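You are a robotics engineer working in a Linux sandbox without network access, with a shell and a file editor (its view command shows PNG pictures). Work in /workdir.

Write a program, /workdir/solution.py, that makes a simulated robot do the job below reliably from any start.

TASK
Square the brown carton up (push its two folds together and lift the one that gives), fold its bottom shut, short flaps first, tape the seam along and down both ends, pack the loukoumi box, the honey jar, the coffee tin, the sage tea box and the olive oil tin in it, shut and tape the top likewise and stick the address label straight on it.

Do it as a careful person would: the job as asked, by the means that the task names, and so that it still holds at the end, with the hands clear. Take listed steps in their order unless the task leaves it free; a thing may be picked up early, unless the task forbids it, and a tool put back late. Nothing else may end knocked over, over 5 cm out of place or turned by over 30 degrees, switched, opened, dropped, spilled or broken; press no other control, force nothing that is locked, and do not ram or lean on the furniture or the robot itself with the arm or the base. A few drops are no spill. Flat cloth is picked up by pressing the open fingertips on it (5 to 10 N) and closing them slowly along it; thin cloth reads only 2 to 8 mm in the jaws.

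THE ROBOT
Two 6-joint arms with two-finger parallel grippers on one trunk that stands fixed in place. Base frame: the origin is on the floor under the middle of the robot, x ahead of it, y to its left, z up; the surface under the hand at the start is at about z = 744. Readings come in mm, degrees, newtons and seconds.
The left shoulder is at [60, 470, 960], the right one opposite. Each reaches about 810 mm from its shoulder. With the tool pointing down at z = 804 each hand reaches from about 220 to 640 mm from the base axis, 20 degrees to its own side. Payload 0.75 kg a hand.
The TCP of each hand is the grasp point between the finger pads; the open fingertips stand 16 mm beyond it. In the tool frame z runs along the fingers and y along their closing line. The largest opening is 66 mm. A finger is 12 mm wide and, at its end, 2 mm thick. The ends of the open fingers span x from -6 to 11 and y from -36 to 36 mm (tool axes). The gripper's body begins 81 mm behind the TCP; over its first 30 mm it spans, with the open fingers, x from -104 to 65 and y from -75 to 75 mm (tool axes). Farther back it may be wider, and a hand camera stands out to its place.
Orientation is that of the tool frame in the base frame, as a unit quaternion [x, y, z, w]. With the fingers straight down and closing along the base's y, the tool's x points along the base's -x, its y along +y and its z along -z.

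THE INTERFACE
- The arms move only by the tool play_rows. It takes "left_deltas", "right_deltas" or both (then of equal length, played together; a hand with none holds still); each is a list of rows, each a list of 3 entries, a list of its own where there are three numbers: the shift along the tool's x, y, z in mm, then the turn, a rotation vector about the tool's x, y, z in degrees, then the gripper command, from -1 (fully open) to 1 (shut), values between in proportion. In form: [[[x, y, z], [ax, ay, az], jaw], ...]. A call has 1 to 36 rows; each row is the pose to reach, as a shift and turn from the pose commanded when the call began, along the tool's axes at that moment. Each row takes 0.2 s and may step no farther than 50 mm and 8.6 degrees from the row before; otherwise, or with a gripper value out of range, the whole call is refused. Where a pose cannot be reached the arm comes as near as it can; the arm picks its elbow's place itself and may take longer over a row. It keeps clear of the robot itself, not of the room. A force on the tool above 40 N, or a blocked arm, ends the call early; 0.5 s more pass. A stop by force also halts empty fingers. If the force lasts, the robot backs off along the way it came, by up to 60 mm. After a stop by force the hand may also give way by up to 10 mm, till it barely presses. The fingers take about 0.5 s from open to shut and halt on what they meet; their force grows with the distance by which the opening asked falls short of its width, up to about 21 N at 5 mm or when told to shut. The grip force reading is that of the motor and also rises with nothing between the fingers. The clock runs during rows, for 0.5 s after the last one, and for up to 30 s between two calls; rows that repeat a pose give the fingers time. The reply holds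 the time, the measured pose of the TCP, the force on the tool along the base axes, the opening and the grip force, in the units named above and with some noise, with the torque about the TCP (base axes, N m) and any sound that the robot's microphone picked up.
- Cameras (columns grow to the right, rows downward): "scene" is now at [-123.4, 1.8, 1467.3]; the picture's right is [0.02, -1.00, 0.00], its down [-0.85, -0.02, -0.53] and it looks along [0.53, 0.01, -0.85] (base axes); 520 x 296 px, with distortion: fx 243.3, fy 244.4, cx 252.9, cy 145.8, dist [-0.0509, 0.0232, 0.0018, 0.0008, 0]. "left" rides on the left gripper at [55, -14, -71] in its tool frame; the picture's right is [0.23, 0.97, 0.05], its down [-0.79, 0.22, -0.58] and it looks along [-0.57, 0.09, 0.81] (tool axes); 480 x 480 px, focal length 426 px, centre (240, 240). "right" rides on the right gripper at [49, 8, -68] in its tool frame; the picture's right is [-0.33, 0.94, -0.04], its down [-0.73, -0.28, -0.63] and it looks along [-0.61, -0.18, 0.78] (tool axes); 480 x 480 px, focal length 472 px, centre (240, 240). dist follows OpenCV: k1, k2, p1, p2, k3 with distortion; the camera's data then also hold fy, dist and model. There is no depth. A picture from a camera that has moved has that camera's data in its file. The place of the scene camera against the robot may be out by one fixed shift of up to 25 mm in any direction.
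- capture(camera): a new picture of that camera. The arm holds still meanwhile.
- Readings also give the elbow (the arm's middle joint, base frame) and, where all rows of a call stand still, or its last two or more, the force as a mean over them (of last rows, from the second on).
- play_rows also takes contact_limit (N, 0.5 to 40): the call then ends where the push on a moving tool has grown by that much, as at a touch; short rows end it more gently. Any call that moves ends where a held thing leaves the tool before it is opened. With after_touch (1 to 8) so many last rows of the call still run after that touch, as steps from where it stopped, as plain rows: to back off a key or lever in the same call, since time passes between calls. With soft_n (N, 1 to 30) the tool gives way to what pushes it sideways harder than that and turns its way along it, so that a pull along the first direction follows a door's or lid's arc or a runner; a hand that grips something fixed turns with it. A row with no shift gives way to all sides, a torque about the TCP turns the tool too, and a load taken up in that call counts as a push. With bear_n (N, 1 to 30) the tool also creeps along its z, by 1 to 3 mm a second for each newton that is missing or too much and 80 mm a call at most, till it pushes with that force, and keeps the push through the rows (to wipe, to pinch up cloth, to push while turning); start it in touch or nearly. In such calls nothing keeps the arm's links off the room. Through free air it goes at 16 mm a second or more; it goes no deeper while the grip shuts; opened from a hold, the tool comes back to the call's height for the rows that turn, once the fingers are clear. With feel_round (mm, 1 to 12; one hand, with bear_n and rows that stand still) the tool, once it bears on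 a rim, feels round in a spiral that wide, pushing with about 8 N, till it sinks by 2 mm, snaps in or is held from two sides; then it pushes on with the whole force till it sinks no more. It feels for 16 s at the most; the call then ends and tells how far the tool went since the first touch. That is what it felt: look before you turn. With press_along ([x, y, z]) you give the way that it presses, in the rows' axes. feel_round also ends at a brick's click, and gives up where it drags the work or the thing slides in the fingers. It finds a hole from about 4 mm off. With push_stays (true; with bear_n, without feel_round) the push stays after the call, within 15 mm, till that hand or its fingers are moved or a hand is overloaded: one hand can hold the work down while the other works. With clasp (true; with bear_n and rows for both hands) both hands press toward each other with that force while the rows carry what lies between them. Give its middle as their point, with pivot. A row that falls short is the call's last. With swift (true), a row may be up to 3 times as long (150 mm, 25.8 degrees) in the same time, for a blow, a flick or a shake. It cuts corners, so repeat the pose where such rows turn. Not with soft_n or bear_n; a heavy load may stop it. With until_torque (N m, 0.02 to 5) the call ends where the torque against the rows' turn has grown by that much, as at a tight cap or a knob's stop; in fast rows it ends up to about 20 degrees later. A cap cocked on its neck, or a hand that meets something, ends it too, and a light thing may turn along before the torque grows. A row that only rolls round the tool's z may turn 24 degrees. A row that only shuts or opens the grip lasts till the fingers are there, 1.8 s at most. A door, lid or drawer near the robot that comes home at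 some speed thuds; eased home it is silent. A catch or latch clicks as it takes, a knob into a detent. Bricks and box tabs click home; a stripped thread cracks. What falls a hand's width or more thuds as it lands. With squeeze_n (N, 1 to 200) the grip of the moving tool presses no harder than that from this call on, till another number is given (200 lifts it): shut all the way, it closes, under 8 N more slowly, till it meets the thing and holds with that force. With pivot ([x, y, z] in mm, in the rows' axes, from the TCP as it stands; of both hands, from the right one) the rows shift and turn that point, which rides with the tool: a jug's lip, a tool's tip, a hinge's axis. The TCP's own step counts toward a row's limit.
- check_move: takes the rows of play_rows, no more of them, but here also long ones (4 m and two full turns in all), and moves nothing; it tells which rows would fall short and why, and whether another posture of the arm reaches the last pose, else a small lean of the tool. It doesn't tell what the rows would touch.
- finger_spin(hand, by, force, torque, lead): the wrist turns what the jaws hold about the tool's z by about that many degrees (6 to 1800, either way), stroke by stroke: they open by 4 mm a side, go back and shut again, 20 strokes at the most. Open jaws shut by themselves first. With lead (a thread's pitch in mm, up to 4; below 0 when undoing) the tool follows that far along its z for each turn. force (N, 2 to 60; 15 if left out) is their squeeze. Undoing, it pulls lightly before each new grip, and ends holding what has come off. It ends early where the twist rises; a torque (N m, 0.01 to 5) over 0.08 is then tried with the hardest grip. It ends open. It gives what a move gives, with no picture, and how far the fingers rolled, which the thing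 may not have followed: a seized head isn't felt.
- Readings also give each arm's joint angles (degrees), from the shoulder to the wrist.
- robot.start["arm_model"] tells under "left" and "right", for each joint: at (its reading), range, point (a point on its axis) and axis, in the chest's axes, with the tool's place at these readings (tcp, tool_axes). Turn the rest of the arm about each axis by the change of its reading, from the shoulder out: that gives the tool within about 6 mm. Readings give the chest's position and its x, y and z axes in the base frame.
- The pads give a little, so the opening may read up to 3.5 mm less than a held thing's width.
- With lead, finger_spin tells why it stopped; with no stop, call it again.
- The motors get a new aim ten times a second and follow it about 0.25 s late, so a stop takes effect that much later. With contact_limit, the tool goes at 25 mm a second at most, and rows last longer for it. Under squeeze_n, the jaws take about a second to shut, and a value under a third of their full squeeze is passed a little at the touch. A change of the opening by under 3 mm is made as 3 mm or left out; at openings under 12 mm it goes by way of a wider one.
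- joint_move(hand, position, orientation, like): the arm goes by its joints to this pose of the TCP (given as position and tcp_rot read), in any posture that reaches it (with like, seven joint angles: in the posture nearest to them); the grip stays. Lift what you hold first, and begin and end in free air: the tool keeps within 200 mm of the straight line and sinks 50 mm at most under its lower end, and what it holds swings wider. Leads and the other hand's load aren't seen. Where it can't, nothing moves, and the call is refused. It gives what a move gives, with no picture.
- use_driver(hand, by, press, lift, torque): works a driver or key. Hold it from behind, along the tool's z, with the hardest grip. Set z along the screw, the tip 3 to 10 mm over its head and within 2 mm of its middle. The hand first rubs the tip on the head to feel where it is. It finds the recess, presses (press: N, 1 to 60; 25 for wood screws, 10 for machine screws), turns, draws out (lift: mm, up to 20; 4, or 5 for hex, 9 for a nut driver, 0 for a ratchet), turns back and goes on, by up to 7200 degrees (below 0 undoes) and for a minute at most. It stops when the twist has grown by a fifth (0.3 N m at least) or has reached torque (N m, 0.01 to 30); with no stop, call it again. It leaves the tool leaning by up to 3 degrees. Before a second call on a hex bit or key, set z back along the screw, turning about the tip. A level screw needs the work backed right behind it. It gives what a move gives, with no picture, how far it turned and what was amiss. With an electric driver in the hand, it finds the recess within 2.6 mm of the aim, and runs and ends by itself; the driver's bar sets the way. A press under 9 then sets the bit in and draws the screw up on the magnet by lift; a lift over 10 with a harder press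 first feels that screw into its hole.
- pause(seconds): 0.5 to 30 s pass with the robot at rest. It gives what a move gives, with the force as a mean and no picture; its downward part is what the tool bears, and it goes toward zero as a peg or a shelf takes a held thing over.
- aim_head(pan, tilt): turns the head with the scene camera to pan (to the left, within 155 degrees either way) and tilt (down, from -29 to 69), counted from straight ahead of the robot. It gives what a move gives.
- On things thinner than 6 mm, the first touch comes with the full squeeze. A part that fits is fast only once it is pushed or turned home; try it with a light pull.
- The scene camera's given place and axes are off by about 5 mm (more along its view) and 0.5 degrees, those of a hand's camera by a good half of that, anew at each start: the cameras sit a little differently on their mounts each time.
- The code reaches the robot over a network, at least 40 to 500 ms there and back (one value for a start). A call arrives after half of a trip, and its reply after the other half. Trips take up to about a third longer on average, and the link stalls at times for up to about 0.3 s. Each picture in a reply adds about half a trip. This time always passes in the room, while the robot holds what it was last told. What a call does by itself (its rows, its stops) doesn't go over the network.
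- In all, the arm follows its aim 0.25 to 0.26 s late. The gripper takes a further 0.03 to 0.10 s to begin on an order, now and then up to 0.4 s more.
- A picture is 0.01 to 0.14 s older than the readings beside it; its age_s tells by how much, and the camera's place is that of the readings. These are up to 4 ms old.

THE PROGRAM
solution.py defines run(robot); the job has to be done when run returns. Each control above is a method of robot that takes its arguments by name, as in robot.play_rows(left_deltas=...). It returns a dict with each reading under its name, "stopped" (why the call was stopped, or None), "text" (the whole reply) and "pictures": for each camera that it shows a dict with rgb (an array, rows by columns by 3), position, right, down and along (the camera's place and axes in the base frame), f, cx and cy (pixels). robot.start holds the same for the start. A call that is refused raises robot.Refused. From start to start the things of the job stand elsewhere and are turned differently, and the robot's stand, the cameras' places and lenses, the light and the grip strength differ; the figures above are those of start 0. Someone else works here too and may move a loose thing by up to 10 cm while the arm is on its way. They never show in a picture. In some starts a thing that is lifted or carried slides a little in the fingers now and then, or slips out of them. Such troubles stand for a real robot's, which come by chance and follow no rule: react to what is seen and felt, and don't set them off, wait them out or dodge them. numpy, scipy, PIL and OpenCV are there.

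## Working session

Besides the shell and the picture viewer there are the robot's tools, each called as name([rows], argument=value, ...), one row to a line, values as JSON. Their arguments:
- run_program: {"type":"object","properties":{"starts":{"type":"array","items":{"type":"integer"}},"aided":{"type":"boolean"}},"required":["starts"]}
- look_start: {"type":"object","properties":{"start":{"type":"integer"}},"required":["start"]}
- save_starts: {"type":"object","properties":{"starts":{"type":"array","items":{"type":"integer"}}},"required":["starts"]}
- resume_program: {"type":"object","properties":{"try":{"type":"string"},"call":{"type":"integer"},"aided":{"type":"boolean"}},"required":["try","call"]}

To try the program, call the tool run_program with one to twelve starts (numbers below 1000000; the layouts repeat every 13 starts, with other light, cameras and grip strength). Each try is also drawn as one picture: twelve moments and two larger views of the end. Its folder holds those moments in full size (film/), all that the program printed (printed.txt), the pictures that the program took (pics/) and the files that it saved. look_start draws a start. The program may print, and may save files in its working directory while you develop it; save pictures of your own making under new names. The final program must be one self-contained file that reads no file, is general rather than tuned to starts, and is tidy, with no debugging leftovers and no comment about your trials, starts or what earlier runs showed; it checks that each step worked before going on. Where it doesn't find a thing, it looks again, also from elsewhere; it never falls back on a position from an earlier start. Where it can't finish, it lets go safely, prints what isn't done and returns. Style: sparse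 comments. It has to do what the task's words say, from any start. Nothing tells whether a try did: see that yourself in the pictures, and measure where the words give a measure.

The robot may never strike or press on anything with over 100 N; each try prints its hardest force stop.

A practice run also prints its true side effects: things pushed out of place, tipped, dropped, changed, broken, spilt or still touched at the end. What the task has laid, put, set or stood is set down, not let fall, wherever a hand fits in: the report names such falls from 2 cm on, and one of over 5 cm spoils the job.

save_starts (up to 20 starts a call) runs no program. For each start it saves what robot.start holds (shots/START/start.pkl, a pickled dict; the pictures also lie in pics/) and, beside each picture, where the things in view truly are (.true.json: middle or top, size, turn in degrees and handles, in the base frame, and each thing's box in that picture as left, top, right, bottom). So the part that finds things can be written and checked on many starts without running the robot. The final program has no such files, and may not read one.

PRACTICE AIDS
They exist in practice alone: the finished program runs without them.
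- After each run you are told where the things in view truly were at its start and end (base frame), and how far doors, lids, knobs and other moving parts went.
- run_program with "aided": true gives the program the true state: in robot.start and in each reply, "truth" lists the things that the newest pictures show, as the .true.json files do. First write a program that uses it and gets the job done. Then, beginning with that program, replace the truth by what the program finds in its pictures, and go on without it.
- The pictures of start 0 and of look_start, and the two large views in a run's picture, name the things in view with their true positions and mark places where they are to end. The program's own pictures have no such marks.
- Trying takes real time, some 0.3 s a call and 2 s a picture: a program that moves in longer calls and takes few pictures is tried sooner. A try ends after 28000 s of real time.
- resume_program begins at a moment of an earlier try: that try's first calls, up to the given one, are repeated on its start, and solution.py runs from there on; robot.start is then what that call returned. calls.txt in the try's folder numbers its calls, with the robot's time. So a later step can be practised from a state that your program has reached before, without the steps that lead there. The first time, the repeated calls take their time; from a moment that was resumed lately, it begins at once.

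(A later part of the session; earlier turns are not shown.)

```bash
cd /workdir && ls && wc -l src/*.py && cat mk && cat src/fit.py src/sight.py
```

```text
__pycache__
ba.py
cal
design.py
dry.py
e1.py
e2.py
e3.py
e4.py
e5.py
e6.py
e7.py
e8.py
e9.py
f7.py
f8.py
jq.py
layout.py
lc
lg
lq
mk
mkcal.py
mont.py
off.py
old
par
pick.py
pics
rmap.py
runs
sheet.py
shots
solution.py
src
start0
t.py
t2.py
v
zoom.py
  157 src/calib.py
   91 src/carton.py
  188 src/dev.py
   96 src/dev0.py
  224 src/fit.py
   43 src/job.py
  141 src/kin.py
   73 src/label.py
  201 src/motion.py
  110 src/pack.py
  202 src/plan.py
   86 src/shut.py
   65 src/sight.py
   98 src/tape.py
  104 src/turn.py
 1879 total
#!/bin/bash
cd /workdir; cat src/{kin,calib,motion,plan,carton,sight,turn,pack,shut,tape,label,job,dev}.py "$@" > solution.py; python3 -m py_compile solution.py


# ---------------------------------------------------------------- fitting shapes to pictures

# Log red/green, log blue/green and log brightness, counted from the table's: means, then spreads.
PAINTS = {"table": (0, 0, -.1, .045, .05, .3), "brown": (.38, -.55, 0, .075, .14, .5),
          "orange": (.62, -.95, .1, .09, .26, .5), "red": (1.1, -.15, -.2, .24, .2, .6),
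          "pink": (.5, -.05, .3, .12, .06, .5), "gold": (.23, -.55, .4, .06, .2, .3),
          "yellow": (.27, -1.3, .3, .08, .2, .5), "green": (-.3, -.5, -.6, .15, .2, .6),
          "white": (.11, -.1, .6, .04, .055, .17)}


def tones(rgb):
    r, g, b = np.moveaxis(np.log(cv2.GaussianBlur(rgb.astype(np.float32), (0, 0), 0.6) + 25), 2, 0)
    return np.dstack([r - g, b - g, np.maximum(np.maximum(r, g), b)])


def painted(view, paints):
    """For each pixel, how likely it has one of these paints."""
    def unlike(paint):
        mean, spread = np.float32(PAINTS[paint]).reshape(2, 3)
        return (((view.tones - mean) / spread) ** 2).sum(2)

    if paints not in view.maps:
        rival = 10 if "table" in paints else np.minimum(unlike("table"), 10)
        view.maps[paints] = 0.5 + 0.5 * np.tanh((rival - np.min([unlike(p) for p in paints], 0)) / 4)
    return view.maps[paints]


def pick(image, pixels):
    """The image's values at an array of pixels; zero outside."""
    flat = np.clip(pixels, -9, 9999).reshape(-1, 1, 2).astype(np.float32)
    parts = [cv2.remap(image.astype(np.float32, copy=False), flat[k:k + 30000], None, cv2.INTER_LINEAR)
             for k in range(0, len(flat), 30000)]
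    return np.concatenate(parts).reshape(*pixels.shape[:-1], *image.shape[2:])


def corners(p, R, size, sides=4):
    """The corners of a box or, with more sides, of a cylinder."""
    a = (np.arange(2 * sides) + 0.5) * 360 / sides
    ring = np.column_stack([cosd(a), sind(a)]) * (2 ** 0.5 if sides == 4 else 1.01)
    return p + (np.column_stack([ring, np.repeat([-1, 1], sides)]) * np.asarray(size) / 2) @ R.T


class Model:
    """shape(x) gives the corners of convex parts; x is expected within spread of its first value."""

    def __init__(self, shape, x, spread, *paints):
        self.shape, self.paints, self.spread = shape, paints, vec(*spread)
        self.x, self.mean = vec(*x), vec(*x)
        self.hits = self.tries = 0

    @property
    def match(self):
        return self.hits / (self.tries + 3)

    def points(self, x):
        return np.vstack(self.shape(x))


def outline(view, parts):
    """Places on the outline, as weights of the corners, and their outward normals."""
    mask, first, spans, pixels = np.zeros(view.free.shape, np.uint8), 0, [], view.project(np.vstack(parts))
    for part in parts:
        u = pixels[first:first + len(part)]
        if ((part - view.p) @ view.R[:, 2]).min() > 25:
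            hull = cv2.convexHull(u.astype(np.float32), returnPoints=False)[:, 0]
            cv2.fillConvexPoly(mask, u[hull].round().astype(np.int32), 1)
            ends = np.r_[0, np.cumsum(np.linalg.norm(u[np.roll(hull, -1)] - u[hull], axis=1))]
            at = np.interp(np.arange(1, ends[-1], 6 if view.hand else 1.5), ends, np.arange(len(ends)))
            k = at.astype(int)
            spans += zip(first + hull[k], first + np.roll(hull, -1)[k], at - k)
        first += len(part)
    if not spans:
        return np.zeros((0, first)), np.zeros((0, 2))
    i, j, t = map(np.array, zip(*spans))
    way = pixels[j] - pixels[i]
    at, normal = pixels[i] + t[:, None] * way, way[:, ::-1] * [1, -1] / np.linalg.norm(way, axis=1, keepdims=True)
    ok = (pick(mask, at + 2 * normal) < 0.2) & (pick(view.free, at) > 0.99)
    every = np.eye(first)
    return every[i[ok]] * (1 - t[ok, None]) + every[j[ok]] * t[ok, None], normal[ok]


def edges(view, model, reach):
    """Where the paint ends, within reach (mm) of the outline: corner weights, normals, pixels, places tried."""
    parts = model.shape(model.x)
    weights, normal = outline(view, parts)
    if not len(normal):
        return weights, normal, normal, 0
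    points = np.vstack(parts)
    at = weights @ view.project(points)
    n = int(np.clip(reach * view.focal[0] / norm(points.mean(0) - view.p), 2, 60)) + 4
    steps, rows = np.arange(-n, n + 1.0), np.arange(len(at))
    line = at[:, None] + steps[:, None] * normal[:, None]
    paint, free = pick(painted(view, model.paints), line), pick(view.free, line)
    drop = cv2.filter2D(paint, -1, np.float32([[1, 1, 1, 0, -1, -1, -1]]) / 3) * cv2.erode(free, np.ones((1, 7)))
    best = 4 + (drop * (1 - 0.4 * (steps / n) ** 2))[:, 4:-4].argmax(1)
    near = pick(view.rgb, line[rows[:, None], best[:, None] + np.arange(-4, 5)])
    slope = np.maximum(np.einsum("nkc,nc->nk", near[:, :-2] - near[:, 2:], near[:, 1] - near[:, -2]), 0)
    peak = 1 + slope[:, 1:-1].argmax(1)
    a, b, c = (slope[rows, peak + k] for k in (-1, 0, 1))
    offset = steps[best] + peak - 3 + np.clip((c - a) / np.maximum(4 * b - 2 * a - 2 * c, 1), -1, 1)
    ok = drop[rows, best] > 0.45
    return weights[ok], normal[ok], (at + offset[:, None] * normal)[ok], len(at)


def fit(models, views, reaches=(14, 10, 7, 5, 3, 3), cameras=None):
    """Fits the models' outlines; cameras, if given, is refined along with them."""
    sizes = np.cumsum([0] + [len(m.x) for m in models])
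    own = sizes[-1]
    for reach in reaches:
        H = np.diag(np.r_[np.concatenate([m.spread ** -2 for m in models]), np.zeros(len(cameras.x) if cameras else 0)])
        g = np.r_[np.concatenate([(m.x - m.mean) / m.spread ** 2 for m in models]), np.zeros(len(H) - own)]
        if cameras:
            H[own:, own:], g[own:] = cameras.sure, cameras.sure @ (cameras.x - cameras.mean)
        nudged = [cameras.nudged(v) if cameras else ([], []) for v in views]
        for m, first in zip(models, sizes):
            points = m.points(m.x)
            moved = np.array([m.points(m.x + 0.01 * e) for e in np.eye(len(m.x))])
            m.hits = m.tries = 0
            for v, (columns, others) in zip(views, nudged):
                weights, normal, seen, tries = edges(v, m, reach)
                u = v.project(points)
                r = ((weights @ u - seen) * normal).sum(1)
                rates = np.array([*v.project(moved.reshape(-1, 3)).reshape(len(m.x), -1, 2),
                                  *[o.project(points) for o in others]]) - u
                J = 100 * ((weights @ rates) * normal).sum(2)
                zoom = v.focal[0] / norm(points.mean(0) - v.p)
                w = (0.5 if v.hand else 2) / (1 + (r / (0.5 + 0.25 * reach * zoom)) ** 2)
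                k = np.r_[first:first + len(m.x), own + np.array(columns, int)]
                H[np.ix_(k, k)] += (J * w) @ J.T
                g[k] += (J * w) @ r
                m.hits, m.tries = m.hits + (np.abs(r) < 0.7 + 1.5 * zoom).sum(), m.tries + tries
        step = -np.linalg.solve(H, g)
        for m, first in zip(models, sizes):
            m.x = m.x + step[first:first + len(m.x)]
        if cameras:
            cameras.x = cameras.x + step[own:]
            cameras.place(views)


def vote(model, views, shifts, turns=(0,)):
    """Moves the model, whose x begins with place and yaw, to where most of it has its paint."""
    best = []
    for turn in turns:
        x = model.x + turn * (np.arange(len(model.x)) == 2)
        inner = np.vstack([p.mean(0) + 0.7 * (p[::1 + len(p) // 9] - p.mean(0)) for p in model.shape(x)])
        places = (np.column_stack([shifts, np.zeros(len(shifts))])[:, None] + inner).reshape(-1, 3)
        yes, count = 0, 0.5 * len(inner)
        for v in views:
            u = v.project(places).reshape(len(shifts), -1, 2)
            free = pick(v.free, u) * (1 if v.hand else 2)
            yes, count = yes + (free * pick(painted(v, model.paints), u)).sum(1), count + free.sum(1)
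        k = (yes / count).argmax()
        best.append(((yes / count)[k], x + np.r_[shifts[k], np.zeros(len(x) - 2)]))
    share, model.x = max(best, key=lambda b: b[0])
    model.mean[:3] = model.x[:3]
    return share


def grid(xs, ys):
    return np.array(list(product(xs, ys)), float)


class Cameras:
    """Both arms' trims, then the scene camera's shift and turn."""

    def __init__(self, trims, covariance):
        self.x = self.mean = np.r_[trims.ravel(), np.zeros(6)]
        self.sure = np.diag(np.r_[np.tile(SPREAD, 2), [15.0] * 3, [0.5] * 3] ** -2)
        self.sure[:-6, :-6] = 0.7 * self.sure[:-6, :-6] + 0.3 * np.linalg.inv(covariance)

    def columns(self, hand):
        n = len(SPREAD)
        return np.arange(*{"left": (0, n), "right": (n, 2 * n), None: (2 * n, 2 * n + 6)}[hand])

    def place(self, views):
        for v in views:
            v.place(self.x[self.columns(v.hand)])

    def nudged(self, view):
        k = self.columns(view.hand)
        return k, [copy(view).place(self.x[k] + 0.01 * e) for e in np.eye(len(k))]


# Usual size and paints.
GOODS = {"loukoumi box": ((100, 52, 33), "pink"), "honey jar": ((53, 53, 64), "gold", "orange"),
         "coffee tin": ((55, 55, 72), "red", "white"), "sage tea box": ((62, 42, 70), "yellow"),
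         "olive oil tin": ((52, 34, 72), "green")}
GUN, LABEL, FEEDER = "red tape gun", "address label", "label feeder"


def goods_model(thing, table, slack):
    def shape(x):
        size = x[[3, 3 if thing.round else 4, 5]]
        return [corners(vec(*x[:2], table + x[5] / 2), turn_z(0 if thing.round else x[2]), size, 20 if thing.round else 4)]

    return Model(shape, [*thing.p[:2], thing.yaw, *thing.size], [30, 30, 40, *slack * thing.size], *GOODS[thing.name][1:])


def label_model(p, yaw):
    return Model(lambda x: [corners(x[[0, 1, 3]], turn_z(x[2]), (76, 114, 0.2))],
                 [*p[:2], yaw, p[2]], [30, 30, 20, 5], "white")


def gun_parts(p, R):
    return [corners(p + R @ vec(35, 8.5, 29), R, (108, 108, 48), 24), corners(p + R @ vec(-90, -16.5, 29), R, (125, 22, 30))]


def gun_model(p, yaw, table):
    return Model(lambda x: gun_parts(x[[0, 1, 3]], turn_z(x[2])), [*p[:2], yaw, table], [30, 30, 20, 3], "orange", "red")


def carton_model(c, opening=2.0, flaps=(0.1,) * 4, height=1.0):
    """Also has carton(x); opening and flaps are how far these may differ from c."""
    def carton(x):
        k = c.but({(wall, HEAD): x[5 + wall] for wall in range(4)}, x[4])
        return k.moved(k.middle + x[[0, 1, 3]], turn_z(x[2]))

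    model = Model(lambda x: [corners(b.p, b.R, 2 * b.half) for b in carton(x).boxes()],
                  [0, 0, 0, 0, c.opening, *[c.flaps[wall, HEAD] for wall in range(4)]],
                  [30, 30, 15, height, opening, *flaps], "brown")
    model.carton = carton
    return model


# ---------------------------------------------------------------- looking

# Postures from which the hands see the table with their joints spread widely.
SURVEY = {"left": [(-11, -29, 129, 15, 68, -82), (2, 7, 119, 52, 76, -38), (-6, 1, 123, -103, -26, -7),
                   (37, 40, 75, -88, -20, -14), (57, -41, 154, -65, 44, -9), (44, 5, 96, -39, 48, -19),
                   (53, 0, 93, -41, 81, -78), (49, 7, 119, 8, -20, -158), (69, 53, 45, -49, 97, -160),
                   (74, 40, 69, -91, 80, -22), (64, 32, 73, -10, 58, 75), (15, 1, 93, 44, 82, 77)],
          "right": [(-41, 10, 128, 45, 94, -19), (3, -6, 115, -26, 56, -117), (30, 34, 55, 7, 65, -114),
                    (69, 51, 48, -64, 101, -157), (52, -8, 97, -40, 86, -74), (48, 7, 134, -62, 80, 30),
                    (37, 6, 89, 9, 50, 66), (29, -4, 142, -82, -48, 158), (-15, 1, 130, 78, 48, 135),
                    (8, -10, 102, 46, 82, 78), (-31, -1, 118, 61, 67, 33), (-18, 12, 103, 74, 87, 3)]}


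class Sight(Planner):
    def tour(self):
        self.table = 744.0
        self.room = {"low": Box((500, 0, 770), np.eye(3), (900, 2400, 160)),
                     "far": Box((850, 0, 880), np.eye(3), (420, 2400, 270))}
        for arm in self.arms:
            self.park(arm, jaw=OPEN)
        self.call("aim_head", pan=-9, tilt=50)
        views = []
        for arm in self.arms:
            for q in SURVEY[arm.name]:
                self.travel(arm, vec(*q))
                views.append(self.look(arm))
            self.park(arm)
        return views

    def prepare(self, view):
        view.tones = tones(view.rgb) - self.blue[view.hand]
        return view

    def take_stock(self, views):
        """Finds the table's colour and all things, and trues the cameras on them."""
        middle = np.column_stack([grid(range(330, 720, 8), range(-620, 380, 8)), np.full(49 * 125, self.table)])
        self.blue = {}
        for hand in ("left", "right", None):
            seen = np.vstack([pick(tones(v.rgb) * v.free[..., None], v.project(middle)) for v in views if v.hand == hand])
            seen = seen[seen[:, 2] > 4.3]
            cool = seen[:, 1] - seen[:, 0]
            self.blue[hand] = np.median(seen[cool > np.percentile(cool, 80) - 0.12], 0)
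        for v in views:
            self.prepare(v)
        flat = carton_model(Carton((400, -150, self.table - 4), turn_z(-90), 2.7), 0.1, height=10)
        vote(flat, views[::2], grid(range(-160, 200, 20), range(-140, 160, 20)), range(-40, 41, 8))
        fit([flat], views, (35, 25, 18, 12))
        fit([flat], views, (30, 20, 12, 8), self.cameras)
        self.table = flat.carton(flat.x).p[2] - BOARD / 2
        models = {GUN: gun_model((0, 0), 0, self.table), LABEL: label_model((0, 0, self.table + 75.5), -90)}
        vote(models[GUN], views[::2], grid(range(260, 760, 14), range(-760, -360, 14)), range(-60, 90, 10))
        vote(models[LABEL], views, grid(range(400, 760, 10), range(-80, 380, 10)), range(-30, 31, 15))
        for name, (size, *paints) in GOODS.items():
            m = goods_model(Thing(name, (0, 0, 0), 0, size), self.table, 0.06)
            vote(m, views, grid(range(200, 780, 8), range(-120, 480, 8)))
            tries = [copy(m) for _ in range(1 if size[0] == size[1] else 4)]
            for k, m in enumerate(tries):
                m.x = m.mean = m.x + 45 * k * (np.arange(6) == 2)
                fit([m], views)
            models[name] = max(tries, key=lambda m: m.hits)
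        fit([models[GUN], models[LABEL]], views)
        fit([flat, *models.values()], views, (8, 5, 4, 3), self.cameras)
        return flat, models
```

```bash
cd /workdir && cat src/kin.py src/calib.py src/motion.py
```

```text
import re
from contextlib import suppress
from copy import copy
from itertools import product

import cv2
import numpy as np
from scipy.optimize import least_squares
from scipy.spatial.transform import Rotation

X, Y, Z = np.eye(3)
SIDE = {"left": 1.0, "right": -1.0}


def vec(*a):
    return np.array(a, float)


def unit(v):
    v = np.asarray(v, float)
    return v / np.linalg.norm(v)


def norm(v):
    return float(np.linalg.norm(v))


def rot(axis, deg):
    return Rotation.from_rotvec(unit(axis) * np.radians(deg)).as_matrix()


def expm(v):
    return Rotation.from_rotvec(np.radians(v)).as_matrix()


def logm(R):
    return np.degrees(Rotation.from_matrix(R).as_rotvec())


def wrap(a, period=360.0):
    return (a + period / 2) % period - period / 2


def heading(v):
    return float(np.degrees(np.arctan2(v[1], v[0])))


def sind(a):
    return np.sin(np.radians(a))


def cosd(a):
    return np.cos(np.radians(a))


def frame(z, x=None, y=None):
    """Tool axes from the fingers' direction and a hint for one other axis."""
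    z = unit(z)
    if x is not None:
        y = unit(np.cross(z, x))
    x = unit(np.cross(y, z))
    return np.column_stack([x, np.cross(z, x), z])


UPPER, CRANK, FORE, HAND = 305.94, 11.31, 300.0, 200.0
LIMITS = np.array([[-175, 175], [-104, 70], [20, 170], [-175, 175], [-105, 126], [-175, 175]], float)


def shoulder(hand):
    return vec(60, 470 * SIDE[hand], 960)


def plane_turn(a, i, j):
    c, s = cosd(a), sind(a)
    R = np.zeros(np.shape(a) + (3, 3))
    R[..., i, i], R[..., i, j], R[..., j, i], R[..., j, j], R[..., 3 - i - j, 3 - i - j] = c, -s, s, c, 1
    return R


def turn_y(a):
    return plane_turn(a, 2, 0)


def turn_z(a):
    return plane_turn(a, 0, 1)


def chain(hand, q):
    """Elbow, wrist, TCP and tool axes at the six joint angles q, or at a whole array of such."""
    s, q = SIDE[hand], np.moveaxis(q, -1, 0)
    R = turn_z(-s * q[0])
    elbow = shoulder(hand) + UPPER * (R @ turn_y(q[1] + CRANK))[..., 2]
    R = R @ turn_y(q[1] + q[2])
    wrist = elbow + FORE * R[..., 2]
    R = R @ turn_z(-s * q[3]) @ turn_y(q[4]) @ turn_z(-s * q[5])
    return elbow, wrist, wrist + HAND * R[..., 2], R


def postures(hand, p, R):
    """The two elbow-up postures for a pose; out of reach, the elbow comes out straight."""
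    s = SIDE[hand]
    w = p - HAND * R[..., 2] - shoulder(hand)
    d = np.linalg.norm(w, axis=-1)
    az = np.degrees(np.arctan2(w[..., 1], w[..., 0]))
    bend = np.degrees(np.arccos(np.clip((d * d - UPPER ** 2 - FORE ** 2) / (2 * UPPER * FORE), -1, 1)))
    lift = np.degrees(np.arccos(w[..., 2] / d) - np.arcsin(np.clip(FORE * sind(bend) / d, -1, 1)))
    W = np.swapaxes(turn_z(az) @ turn_y(lift + bend), -1, -2) @ R
    b = np.degrees(np.arccos(np.clip(W[..., 2, 2], -1, 1)))
    a = np.degrees(np.arctan2(W[..., 1, 2], W[..., 0, 2]))
    c = np.degrees(np.arctan2(W[..., 2, 1], -W[..., 2, 0]))
    return np.array([np.stack([-s * az, lift - CRANK, bend + CRANK, wrap(-s * (a + k)), sign * b, wrap(-s * (c + k))], -1)
                     for k, sign in ((0, 1), (180, -1))])


def margin(q):
    return np.minimum(q - LIMITS[:, 0], LIMITS[:, 1] - q).min(-1)


def jacobian(hand, q):
    """TCP shift (mm) and turn (degrees) for one degree of each joint."""
    s = SIDE[hand]
    elbow, wrist, p, R = chain(hand, q)
    across = turn_z(-s * q[0])[:, 1]
    fore = (wrist - elbow) / FORE
    axes = np.array([-s * Z, across, across, -s * fore, rot(fore, -s * q[3]) @ across, -s * R[:, 2]])
    points = np.array([shoulder(hand), shoulder(hand), elbow, wrist, wrist, wrist])
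    return np.vstack([np.radians(np.cross(axes, p - points)).T, axes.T])


def torques(hand, q, point, force):
    """Joint torques (N m) of a force that acts on the tool at this point."""
    J = jacobian(hand, q)
    return (np.degrees(J[:3]).T @ force + J[3:].T @ np.cross(point - chain(hand, q)[2], force)) / 1000


def own_weight(hand, q):
    elbow, wrist, _, R = chain(hand, q)
    t = torques(hand, q, wrist + R @ vec(-12, 0, 80), -7.85 * Z)
    t[:3] += torques(hand, q, 0.4 * elbow + 0.6 * wrist, -7.35 * Z)[:3]
    t[:2] += torques(hand, q, 0.3 * shoulder(hand) + 0.7 * elbow, -7.85 * Z)[:2]
    return t


# ---------------------------------------------------------------- calibration

# Joint zeros, shoulder shift, bending of three joints, camera shift and camera turn.
SPREAD = vec(1, .5, .6, 2.5, 1.5, 3, 2.5, 2.5, 2, .15, .25, .25, 2, 2, 3, .25, .25, .25)


def joint_error(trim, weight):
    return trim[:6] + np.r_[0, 0, trim[9:12], 0] * weight


class View:
    """A picture and the pose of its camera."""

    def __init__(self, picture, arm=None):
        self.rgb = np.ascontiguousarray(picture["rgb"], np.uint8)
        self.focal = vec(picture["f"], picture.get("fy", picture["f"]))
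        self.centre = vec(picture["cx"], picture["cy"]) - 0.5
        self.dist = picture.get("dist")
        self.p = vec(*picture["position"])
        self.R = Rotation.from_matrix(np.column_stack([picture[k] for k in ("right", "down", "along")])).as_matrix()
        self.free = np.ones(self.rgb.shape[:2], bool)
        self.hand, self.told = arm and arm.name, (self.p, self.R)
        self.tones, self.maps = None, {}
        if arm:
            self.q, self.weight = arm.q.copy(), own_weight(arm.name, arm.q)
            _, _, p, R = chain(arm.name, arm.q)
            self.mount = arm.mount
            gap = np.r_[self.p - self.R @ self.mount[1].T @ self.mount[0] - p, logm(self.R @ self.mount[1].T @ R.T)]
            self.q += joint_step(arm.name, arm.q, gap)
            self.place(arm.trim)

    def place(self, trim):
        if not self.hand:
            self.p, self.R = self.told[0] + trim[:3], expm(trim[3:]) @ self.told[1]
            return self
        _, _, p, R = chain(self.hand, self.q + joint_error(trim, self.weight))
        self.p = p + trim[6:9] + R @ (self.mount[0] + trim[12:15])
        self.R = R @ expm(trim[15:18]) @ self.mount[1]
        return self

    def project(self, points):
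        q = (np.atleast_2d(points) - self.p) @ self.R
        u = q[:, :2] / np.maximum(q[:, 2:], 1.0)
        if self.dist is not None:
            k1, k2, p1, p2 = self.dist[:4]
            a, b = np.clip(u, -2, 2).T
            r = a * a + b * b
            k = 1 + k1 * r + k2 * r * r
            u = np.column_stack([a * k + 2 * p1 * a * b + p2 * (r + 2 * a * a),
                                 b * k + 2 * p2 * a * b + p1 * (r + 2 * b * b)])
        return u * self.focal + self.centre

    def rays(self, pixels):
        u = (np.atleast_2d(pixels) - self.centre) / self.focal
        if self.dist is not None:
            u = cv2.undistortPoints(u[:, None], np.eye(3), np.asarray(self.dist, float))[:, 0]
        return np.column_stack([u, np.ones(len(u))]) @ self.R.T

    def on_level(self, pixels, z):
        d = self.rays(pixels)
        return self.p + d * ((z - self.p[2]) / np.minimum(d[:, 2:], -1e-3))


def joint_step(hand, q, gap):
    scale = vec(1, 1, 1, 2, 2, 2)
    J = jacobian(hand, q) * scale[:, None]
    return np.linalg.solve(J.T @ J + 0.3 * np.eye(6), J.T @ (gap * scale))


def feature_tracks(views):
    sift = cv2.SIFT_create(1200, contrastThreshold=0.015)
    spots, codes = [], []
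    for v in views:
        keys, d = sift.detectAndCompute(cv2.cvtColor(v.rgb, cv2.COLOR_RGB2GRAY), v.free.astype(np.uint8))
        d = np.zeros((0, 128), np.float32) if d is None else d
        spots.append(np.array([k.pt for k in keys]).reshape(-1, 2) - 0.25)
        codes.append(np.sqrt(d / (d.sum(1, keepdims=True) + 1e-6)))
    parent = {}

    def root(x):
        while parent.setdefault(x, x) != x:
            x = parent[x]
        return x

    for i, a in enumerate(views):
        for j, b in enumerate(views[:i]):
            if min(len(codes[i]), len(codes[j])) < 15:
                continue
            alike = codes[i] @ codes[j].T
            rows = np.arange(len(alike))
            best = np.argpartition(-alike, 1, axis=1)[:, :2]
            d = np.sqrt(np.maximum(2 - 2 * alike[rows[:, None], best], 0))
            ok = (d[:, 0] < 0.78 * d[:, 1]) & (alike.argmax(0)[best[:, 0]] == rows)
            if ok.sum() < 15:
                continue
            ia, ib = rows[ok], best[ok, 0]
            _, good = cv2.findEssentialMat((spots[i][ia] - a.centre) / a.focal, (spots[j][ib] - b.centre) / b.focal,
                                           np.eye(3), cv2.RANSAC, 0.999, 0.003)
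            if good is not None and good.sum() >= 13:
                for x, y in zip(ia[good[:, 0] > 0], ib[good[:, 0] > 0]):
                    parent[root((i, x))] = root((j, y))
    tracks = {}
    for x in list(parent):
        tracks.setdefault(root(x), []).append((x[0], spots[x[0]][x[1]]))
    return [t for t in tracks.values() if len({i for i, _ in t}) == len(t)]


def adjust(views, tracks):
    """Bundle adjustment of both arms' trims; also gives their covariance and the points seen."""
    points, seen = [], []
    for track in tracks:
        rays = [(views[i].p, unit(views[i].rays(u)[0])) for i, u in track]
        A = sum(np.eye(3) - np.outer(d, d) for _, d in rays) + 0.004 * np.eye(3)
        x = np.linalg.solve(A, sum(p - d * (d @ p) for p, d in rays) + 0.004 * (rays[0][0] + 700 * rays[0][1]))
        if all(unit(x - p) @ d > cosd(9) and norm(x - p) > 130 for p, d in rays):
            seen += [(i, len(points), *u) for i, u in track]
            points.append(x)
    if len(points) < 100:
        return None
    points, seen = np.array(points), np.array(seen)
    I, J = seen[:, 0].astype(int), seen[:, 1].astype(int)
    focal, centre = np.array([v.focal for v in views])[I], np.array([v.centre for v in views])[I]
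    n = len(SPREAD)
    is_right = np.array([v.hand == "right" for v in views])
    trims, prior = np.zeros((2, n)), np.tile(SPREAD ** -2, 2)

    def poses(t):
        placed = [v.place(t[int(r)]) for v, r in zip(views, is_right)]
        return np.array([v.p for v in placed])[I], np.array([v.R for v in placed])[I]

    def misses(pose, pts):
        q = np.einsum("ni,nij->nj", pts[J] - pose[0], pose[1])
        return q[:, :2] / np.maximum(q[:, 2:], 20) * focal + centre - seen[:, 2:]

    for turn in range(26):
        pose = poses(trims)
        r = misses(pose, points)
        w = (max(1.0, 30 * 0.8 ** turn) ** 2 + (r ** 2).sum(1))[:, None] ** -0.5
        A = np.stack([(misses(poses(trims + 1e-3 * e), points) - r) * w for e in np.eye(n)], 2) * 1e3
        A = np.concatenate([A * ~is_right[I, None, None], A * is_right[I, None, None]], 2)
        B = np.stack([(misses(pose, points + 1e-3 * e) - r) * w for e in np.eye(3)], 2) * 1e3
        r = r * w
        H, W, g = np.zeros((len(points), 3, 3)), np.zeros((len(points), 3, 2 * n)), np.zeros((len(points), 3))
        np.add.at(H, J, B.transpose(0, 2, 1) @ B)
        np.add.at(W, J, B.transpose(0, 2, 1) @ A)
        np.add.at(g, J, np.einsum("nij,ni->nj", B, r))
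        H = np.linalg.inv(H + 1e-4 * np.trace(H, axis1=1, axis2=2)[:, None, None] * np.eye(3) + 1e-12 * np.eye(3))
        A, HW = A.reshape(-1, 2 * n), (H @ W).reshape(-1, 2 * n)
        S = A.T @ A - W.reshape(-1, 2 * n).T @ HW + np.diag(prior)
        step = -np.linalg.solve(S, A.T @ r.ravel() + prior * trims.ravel() - HW.T @ g.ravel())
        points = points - np.einsum("nij,nj->ni", H, g + W @ step)
        trims = trims + step.reshape(2, n)
    worst = np.zeros(len(points))
    np.maximum.at(worst, J, np.linalg.norm(misses(poses(trims), points), axis=1))
    return trims, np.linalg.inv(S), points[worst < 1.5]


# ---------------------------------------------------------------- motion

class Trouble(Exception):
    """A step did not work."""


def expect(holds, otherwise):
    if not holds:
        raise Trouble(otherwise)


SAG = vec(0, .17, .09, .75, .48, 1.5)          # degrees per N m of the arm's own weight
GIVE = vec(.7, .25, .2, .9, .7, 2.5)           # degrees per N m of outer load
RUB = vec(.12, .31, .39, .25, .25, .25)        # degrees by which a joint trails
RUB_LOAD = vec(0, .065, .03, 0, 0, 0)
OPEN, SHUT, TIP = -1.0, 1.0, 16.0
DOWN = frame(-Z, x=-X)
NO_PUSH = np.zeros(3)


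def jaw_for(width):
    return float(np.clip(1 - width / 33.0, -1, 1))


class Way:
    """A waypoint: the TCP's true pose, the jaw command and the force to exert there."""

    def __init__(self, p, R, jaw=None, push=NO_PUSH):
        self.p, self.R, self.jaw, self.push = np.asarray(p, float), R, jaw, np.asarray(push, float)


def tip_at(point, R, jaw=None, push=NO_PUSH):
    return Way(point - TIP * R[:, 2], R, jaw, push)


class Arm:
    def __init__(self, name, start):
        self.name, self.side = name, SIDE[name]
        self.trim = np.zeros(len(SPREAD))
        self.read(start)
        camera, R = View(start["pictures"][name]), Rotation.from_quat(start[name + "_tcp_rot"]).as_matrix()
        self.mount = R.T @ (camera.p - start[name + "_position"]), R.T @ camera.R
        self.aim, self.aim_q = Way(self.p, self.R, OPEN), self.q.copy()
        self.sent, self.gripped = None, False
        self.trail, self.bias, self.rub = np.zeros(6), np.zeros(6), RUB.copy()
        self.load, self.load_at, self.push_at, self.held = 0.0, np.zeros(3), np.zeros(3), []

    def read(self, reply):
        n = self.name
        q = np.delete(reply[n + "_joint angles"], 2)
        _, _, p, R = chain(n, q)
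        told = Rotation.from_quat(reply[n + "_tcp_rot"]).as_matrix()
        self.q = q + joint_step(n, q, np.r_[reply[n + "_position"] - p, logm(told @ R.T)])
        self.true_q = self.q + joint_error(self.trim, own_weight(n, self.q))
        _, _, p, self.R = chain(n, self.true_q)
        self.p = p + self.trim[6:9]
        self.tip = self.p + TIP * self.R[:, 2]
        self.force, self.width = vec(*reply[n + "_ft_force"]), reply[n + "_grip_width"]

    def solve(self, p, R, near=None, slack=1.0):
        """The posture for this pose that is nearest to near, if it is within the limits."""
        qs = postures(self.name, p - self.trim[6:9], R)
        if near is not None:
            qs = sorted(qs, key=lambda q: np.abs(wrap(q - near)).sum())[:1]
        qs = [q for q in qs if margin(q - self.trim[:6]) >= slack]
        return qs[0] if qs else None

    def learn(self, share):
        """Makes up from now on for a share of what the joints have just missed their aim by."""
        miss = np.clip(joint_step(self.name, self.q, np.r_[self.aim.p - self.p, logm(self.aim.R @ self.R.T)]), -1.2, 1.2)
        self.bias = np.clip(self.bias + share / 2 * miss, -1.2, 1.2)
        self.rub = np.clip(self.rub + share / 2 * miss * self.trail, 0, 1.5)

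    def command(self, q, way, trail):
        """The pose to ask for so that the soft joints come to rest at q."""
        weight = own_weight(self.name, q)
        outer = torques(self.name, q, way.p + way.R @ self.load_at, -self.load * Z)
        outer -= torques(self.name, q, way.p + way.R @ self.push_at, way.push)
        asked = q - joint_error(self.trim, weight) - SAG * weight - GIVE * outer + self.bias
        asked += (self.rub + RUB_LOAD * np.abs(weight + outer)) * trail
        return chain(self.name, np.clip(asked, LIMITS[:, 0] + 0.3, LIMITS[:, 1] - 0.3))[2:]


class Rig:
    def __init__(self, robot):
        self.robot = robot
        self.left, self.right = Arm("left", robot.start), Arm("right", robot.start)
        self.arms = (self.left, self.right)

    def call(self, name, **args):
        try:
            reply = getattr(self.robot, name)(**args)
        except self.robot.Refused as why:
            raise Trouble(f"{name} was refused: {why}")
        if "left_position" in reply:
            for arm in self.arms:
                arm.read(reply)
        return reply

    def jump(self, arm, p, R, q=None):
        """Goes by the joints, through free air."""
        q = arm.solve(p, R) if q is None else q
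        if q is None:
            raise Trouble(f"out of the {arm.name} hand's reach")
        way = Way(p, R, arm.aim.jaw)
        trail = np.clip(arm.trail + (q - arm.aim_q) / 0.15, -1, 1)
        self.send(arm, (way, q, trail, arm.command(q, way, trail)))

    def send(self, arm, row):
        _, q, _, (p, R) = row
        reply = self.call("joint_move", hand=arm.name, position=p.tolist(), like=np.insert(q, 2, 0).tolist(),
                          orientation=Rotation.from_matrix(R).as_quat().tolist())
        arm.aim, arm.aim_q, arm.trail, arm.sent = row
        self.check(reply, [arm])

    def resume(self, arm):
        if arm.sent is None:
            self.jump(arm, arm.aim.p, arm.aim.R, arm.aim_q)

    def check(self, reply, arms):
        if reply["stopped"]:
            for arm in arms:
                arm.aim, arm.aim_q, arm.sent = Way(arm.p, arm.R, arm.aim.jaw), arm.true_q, None
            raise Trouble(f"the arm was stopped: {reply['stopped']}")

    def move(self, arm, *ways, **how):
        self.move_both({arm: ways}, **how)

    def move_both(self, paths, step=25.0, turn=6.0, free=False, **options):
        """Straight lines through the waypoints, which the hands reach together; free: they end touching nothing."""
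        for arm in paths:
            self.resume(arm)
        rows = {arm: [(arm.aim, arm.aim_q, arm.trail, arm.sent)] for arm in paths}
        for k in range(max(map(len, paths.values()))):
            legs = {arm: (rows[arm][-1][0], ways[min(k, len(ways) - 1)]) for arm, ways in paths.items()}
            n = max(max(norm(b.p - a.p) / step, norm(logm(a.R.T @ b.R)) / turn, norm(b.push - a.push) / 3, 1)
                    for a, b in legs.values())
            n = int(np.ceil(n - 1e-6))
            for arm, (a, b) in legs.items():
                spin = logm(a.R.T @ b.R)
                for t in np.arange(1, n + 1) / n:
                    way = Way(a.p + t * (b.p - a.p), a.R @ expm(t * spin), a.jaw if b.jaw is None else b.jaw,
                              a.push + t * (b.push - a.push))
                    _, before, trail, _ = rows[arm][-1]
                    q = arm.solve(way.p, way.R, before)
                    if q is None or np.abs(q - before).max() > 45:
                        raise Trouble(f"out of the {arm.name} hand's reach")
                    trail = np.clip(trail + (q - before) / 0.15, -1, 1)
                    rows[arm].append((way, q, trail, arm.command(q, way, trail)))
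        self.play(rows, options)
        for arm in paths if free else ():
            arm.learn(0.85)

    def play(self, rows, options):
        k = 1
        while k < len(next(iter(rows.values()))):
            steps = [(r, r[k][3][0] - r[k - 1][3][0], logm(r[k - 1][3][1].T @ r[k][3][1])) for r in rows.values()]
            if all(norm(shift) < 48 and norm(turn) < 8.3 for _, shift, turn in steps):
                k += 1
                continue
            for r, shift, turn in steps:
                p, R = r[k - 1][3]
                r.insert(k, (*r[k][:3], (p + shift / 2, R @ expm(turn / 2))))
        total, first = len(next(iter(rows.values()))), 1
        while first < total:
            end = first + 1
            while end < min(total, first + 36) and all(
                    norm(logm(arm.sent[1].T @ r[end][3][1])) < 150 for arm, r in rows.items()):
                end += 1
            deltas = {}
            for arm, r in rows.items():
                p0, R0 = arm.sent
                deltas[arm.name + "_deltas"] = [[(R0.T @ (p - p0)).tolist(), logm(R0.T @ R).tolist(), way.jaw]
                                                for way, _, _, (p, R) in r[first:end]]
            reply = self.call("play_rows", **deltas, **options)
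            gave = re.search(r"row (\d+).*held thing left", reply["stopped"] or "")
            if gave and not any(arm.gripped for arm in rows):
                # A flap that gives way between the fingers ends the call like a lost load.
                end = min(end, first + int(gave[1]))
                for arm, r in rows.items():
                    self.send(arm, r[end - 1])
            else:
                for arm, r in rows.items():
                    arm.aim, arm.aim_q, arm.trail, arm.sent = r[end - 1]
                self.check(reply, rows)
            first = end

    def jaws(self, arm, jaw, rows=3, **options):
        arm.gripped = False
        self.move(arm, *[Way(arm.aim.p, arm.aim.R, jaw, arm.aim.push)] * rows, **options)

    def grasp(self, arm, name, width, slack, squeeze=200):
        self.jaws(arm, SHUT, 7, squeeze_n=squeeze)
        expect(abs(arm.width - width) < slack, f"missed the {name}")
        arm.gripped = True

    def look(self, arm=None):
        camera = arm.name if arm else "scene"
        return View(self.call("capture", camera=camera)["pictures"][camera], arm)
```

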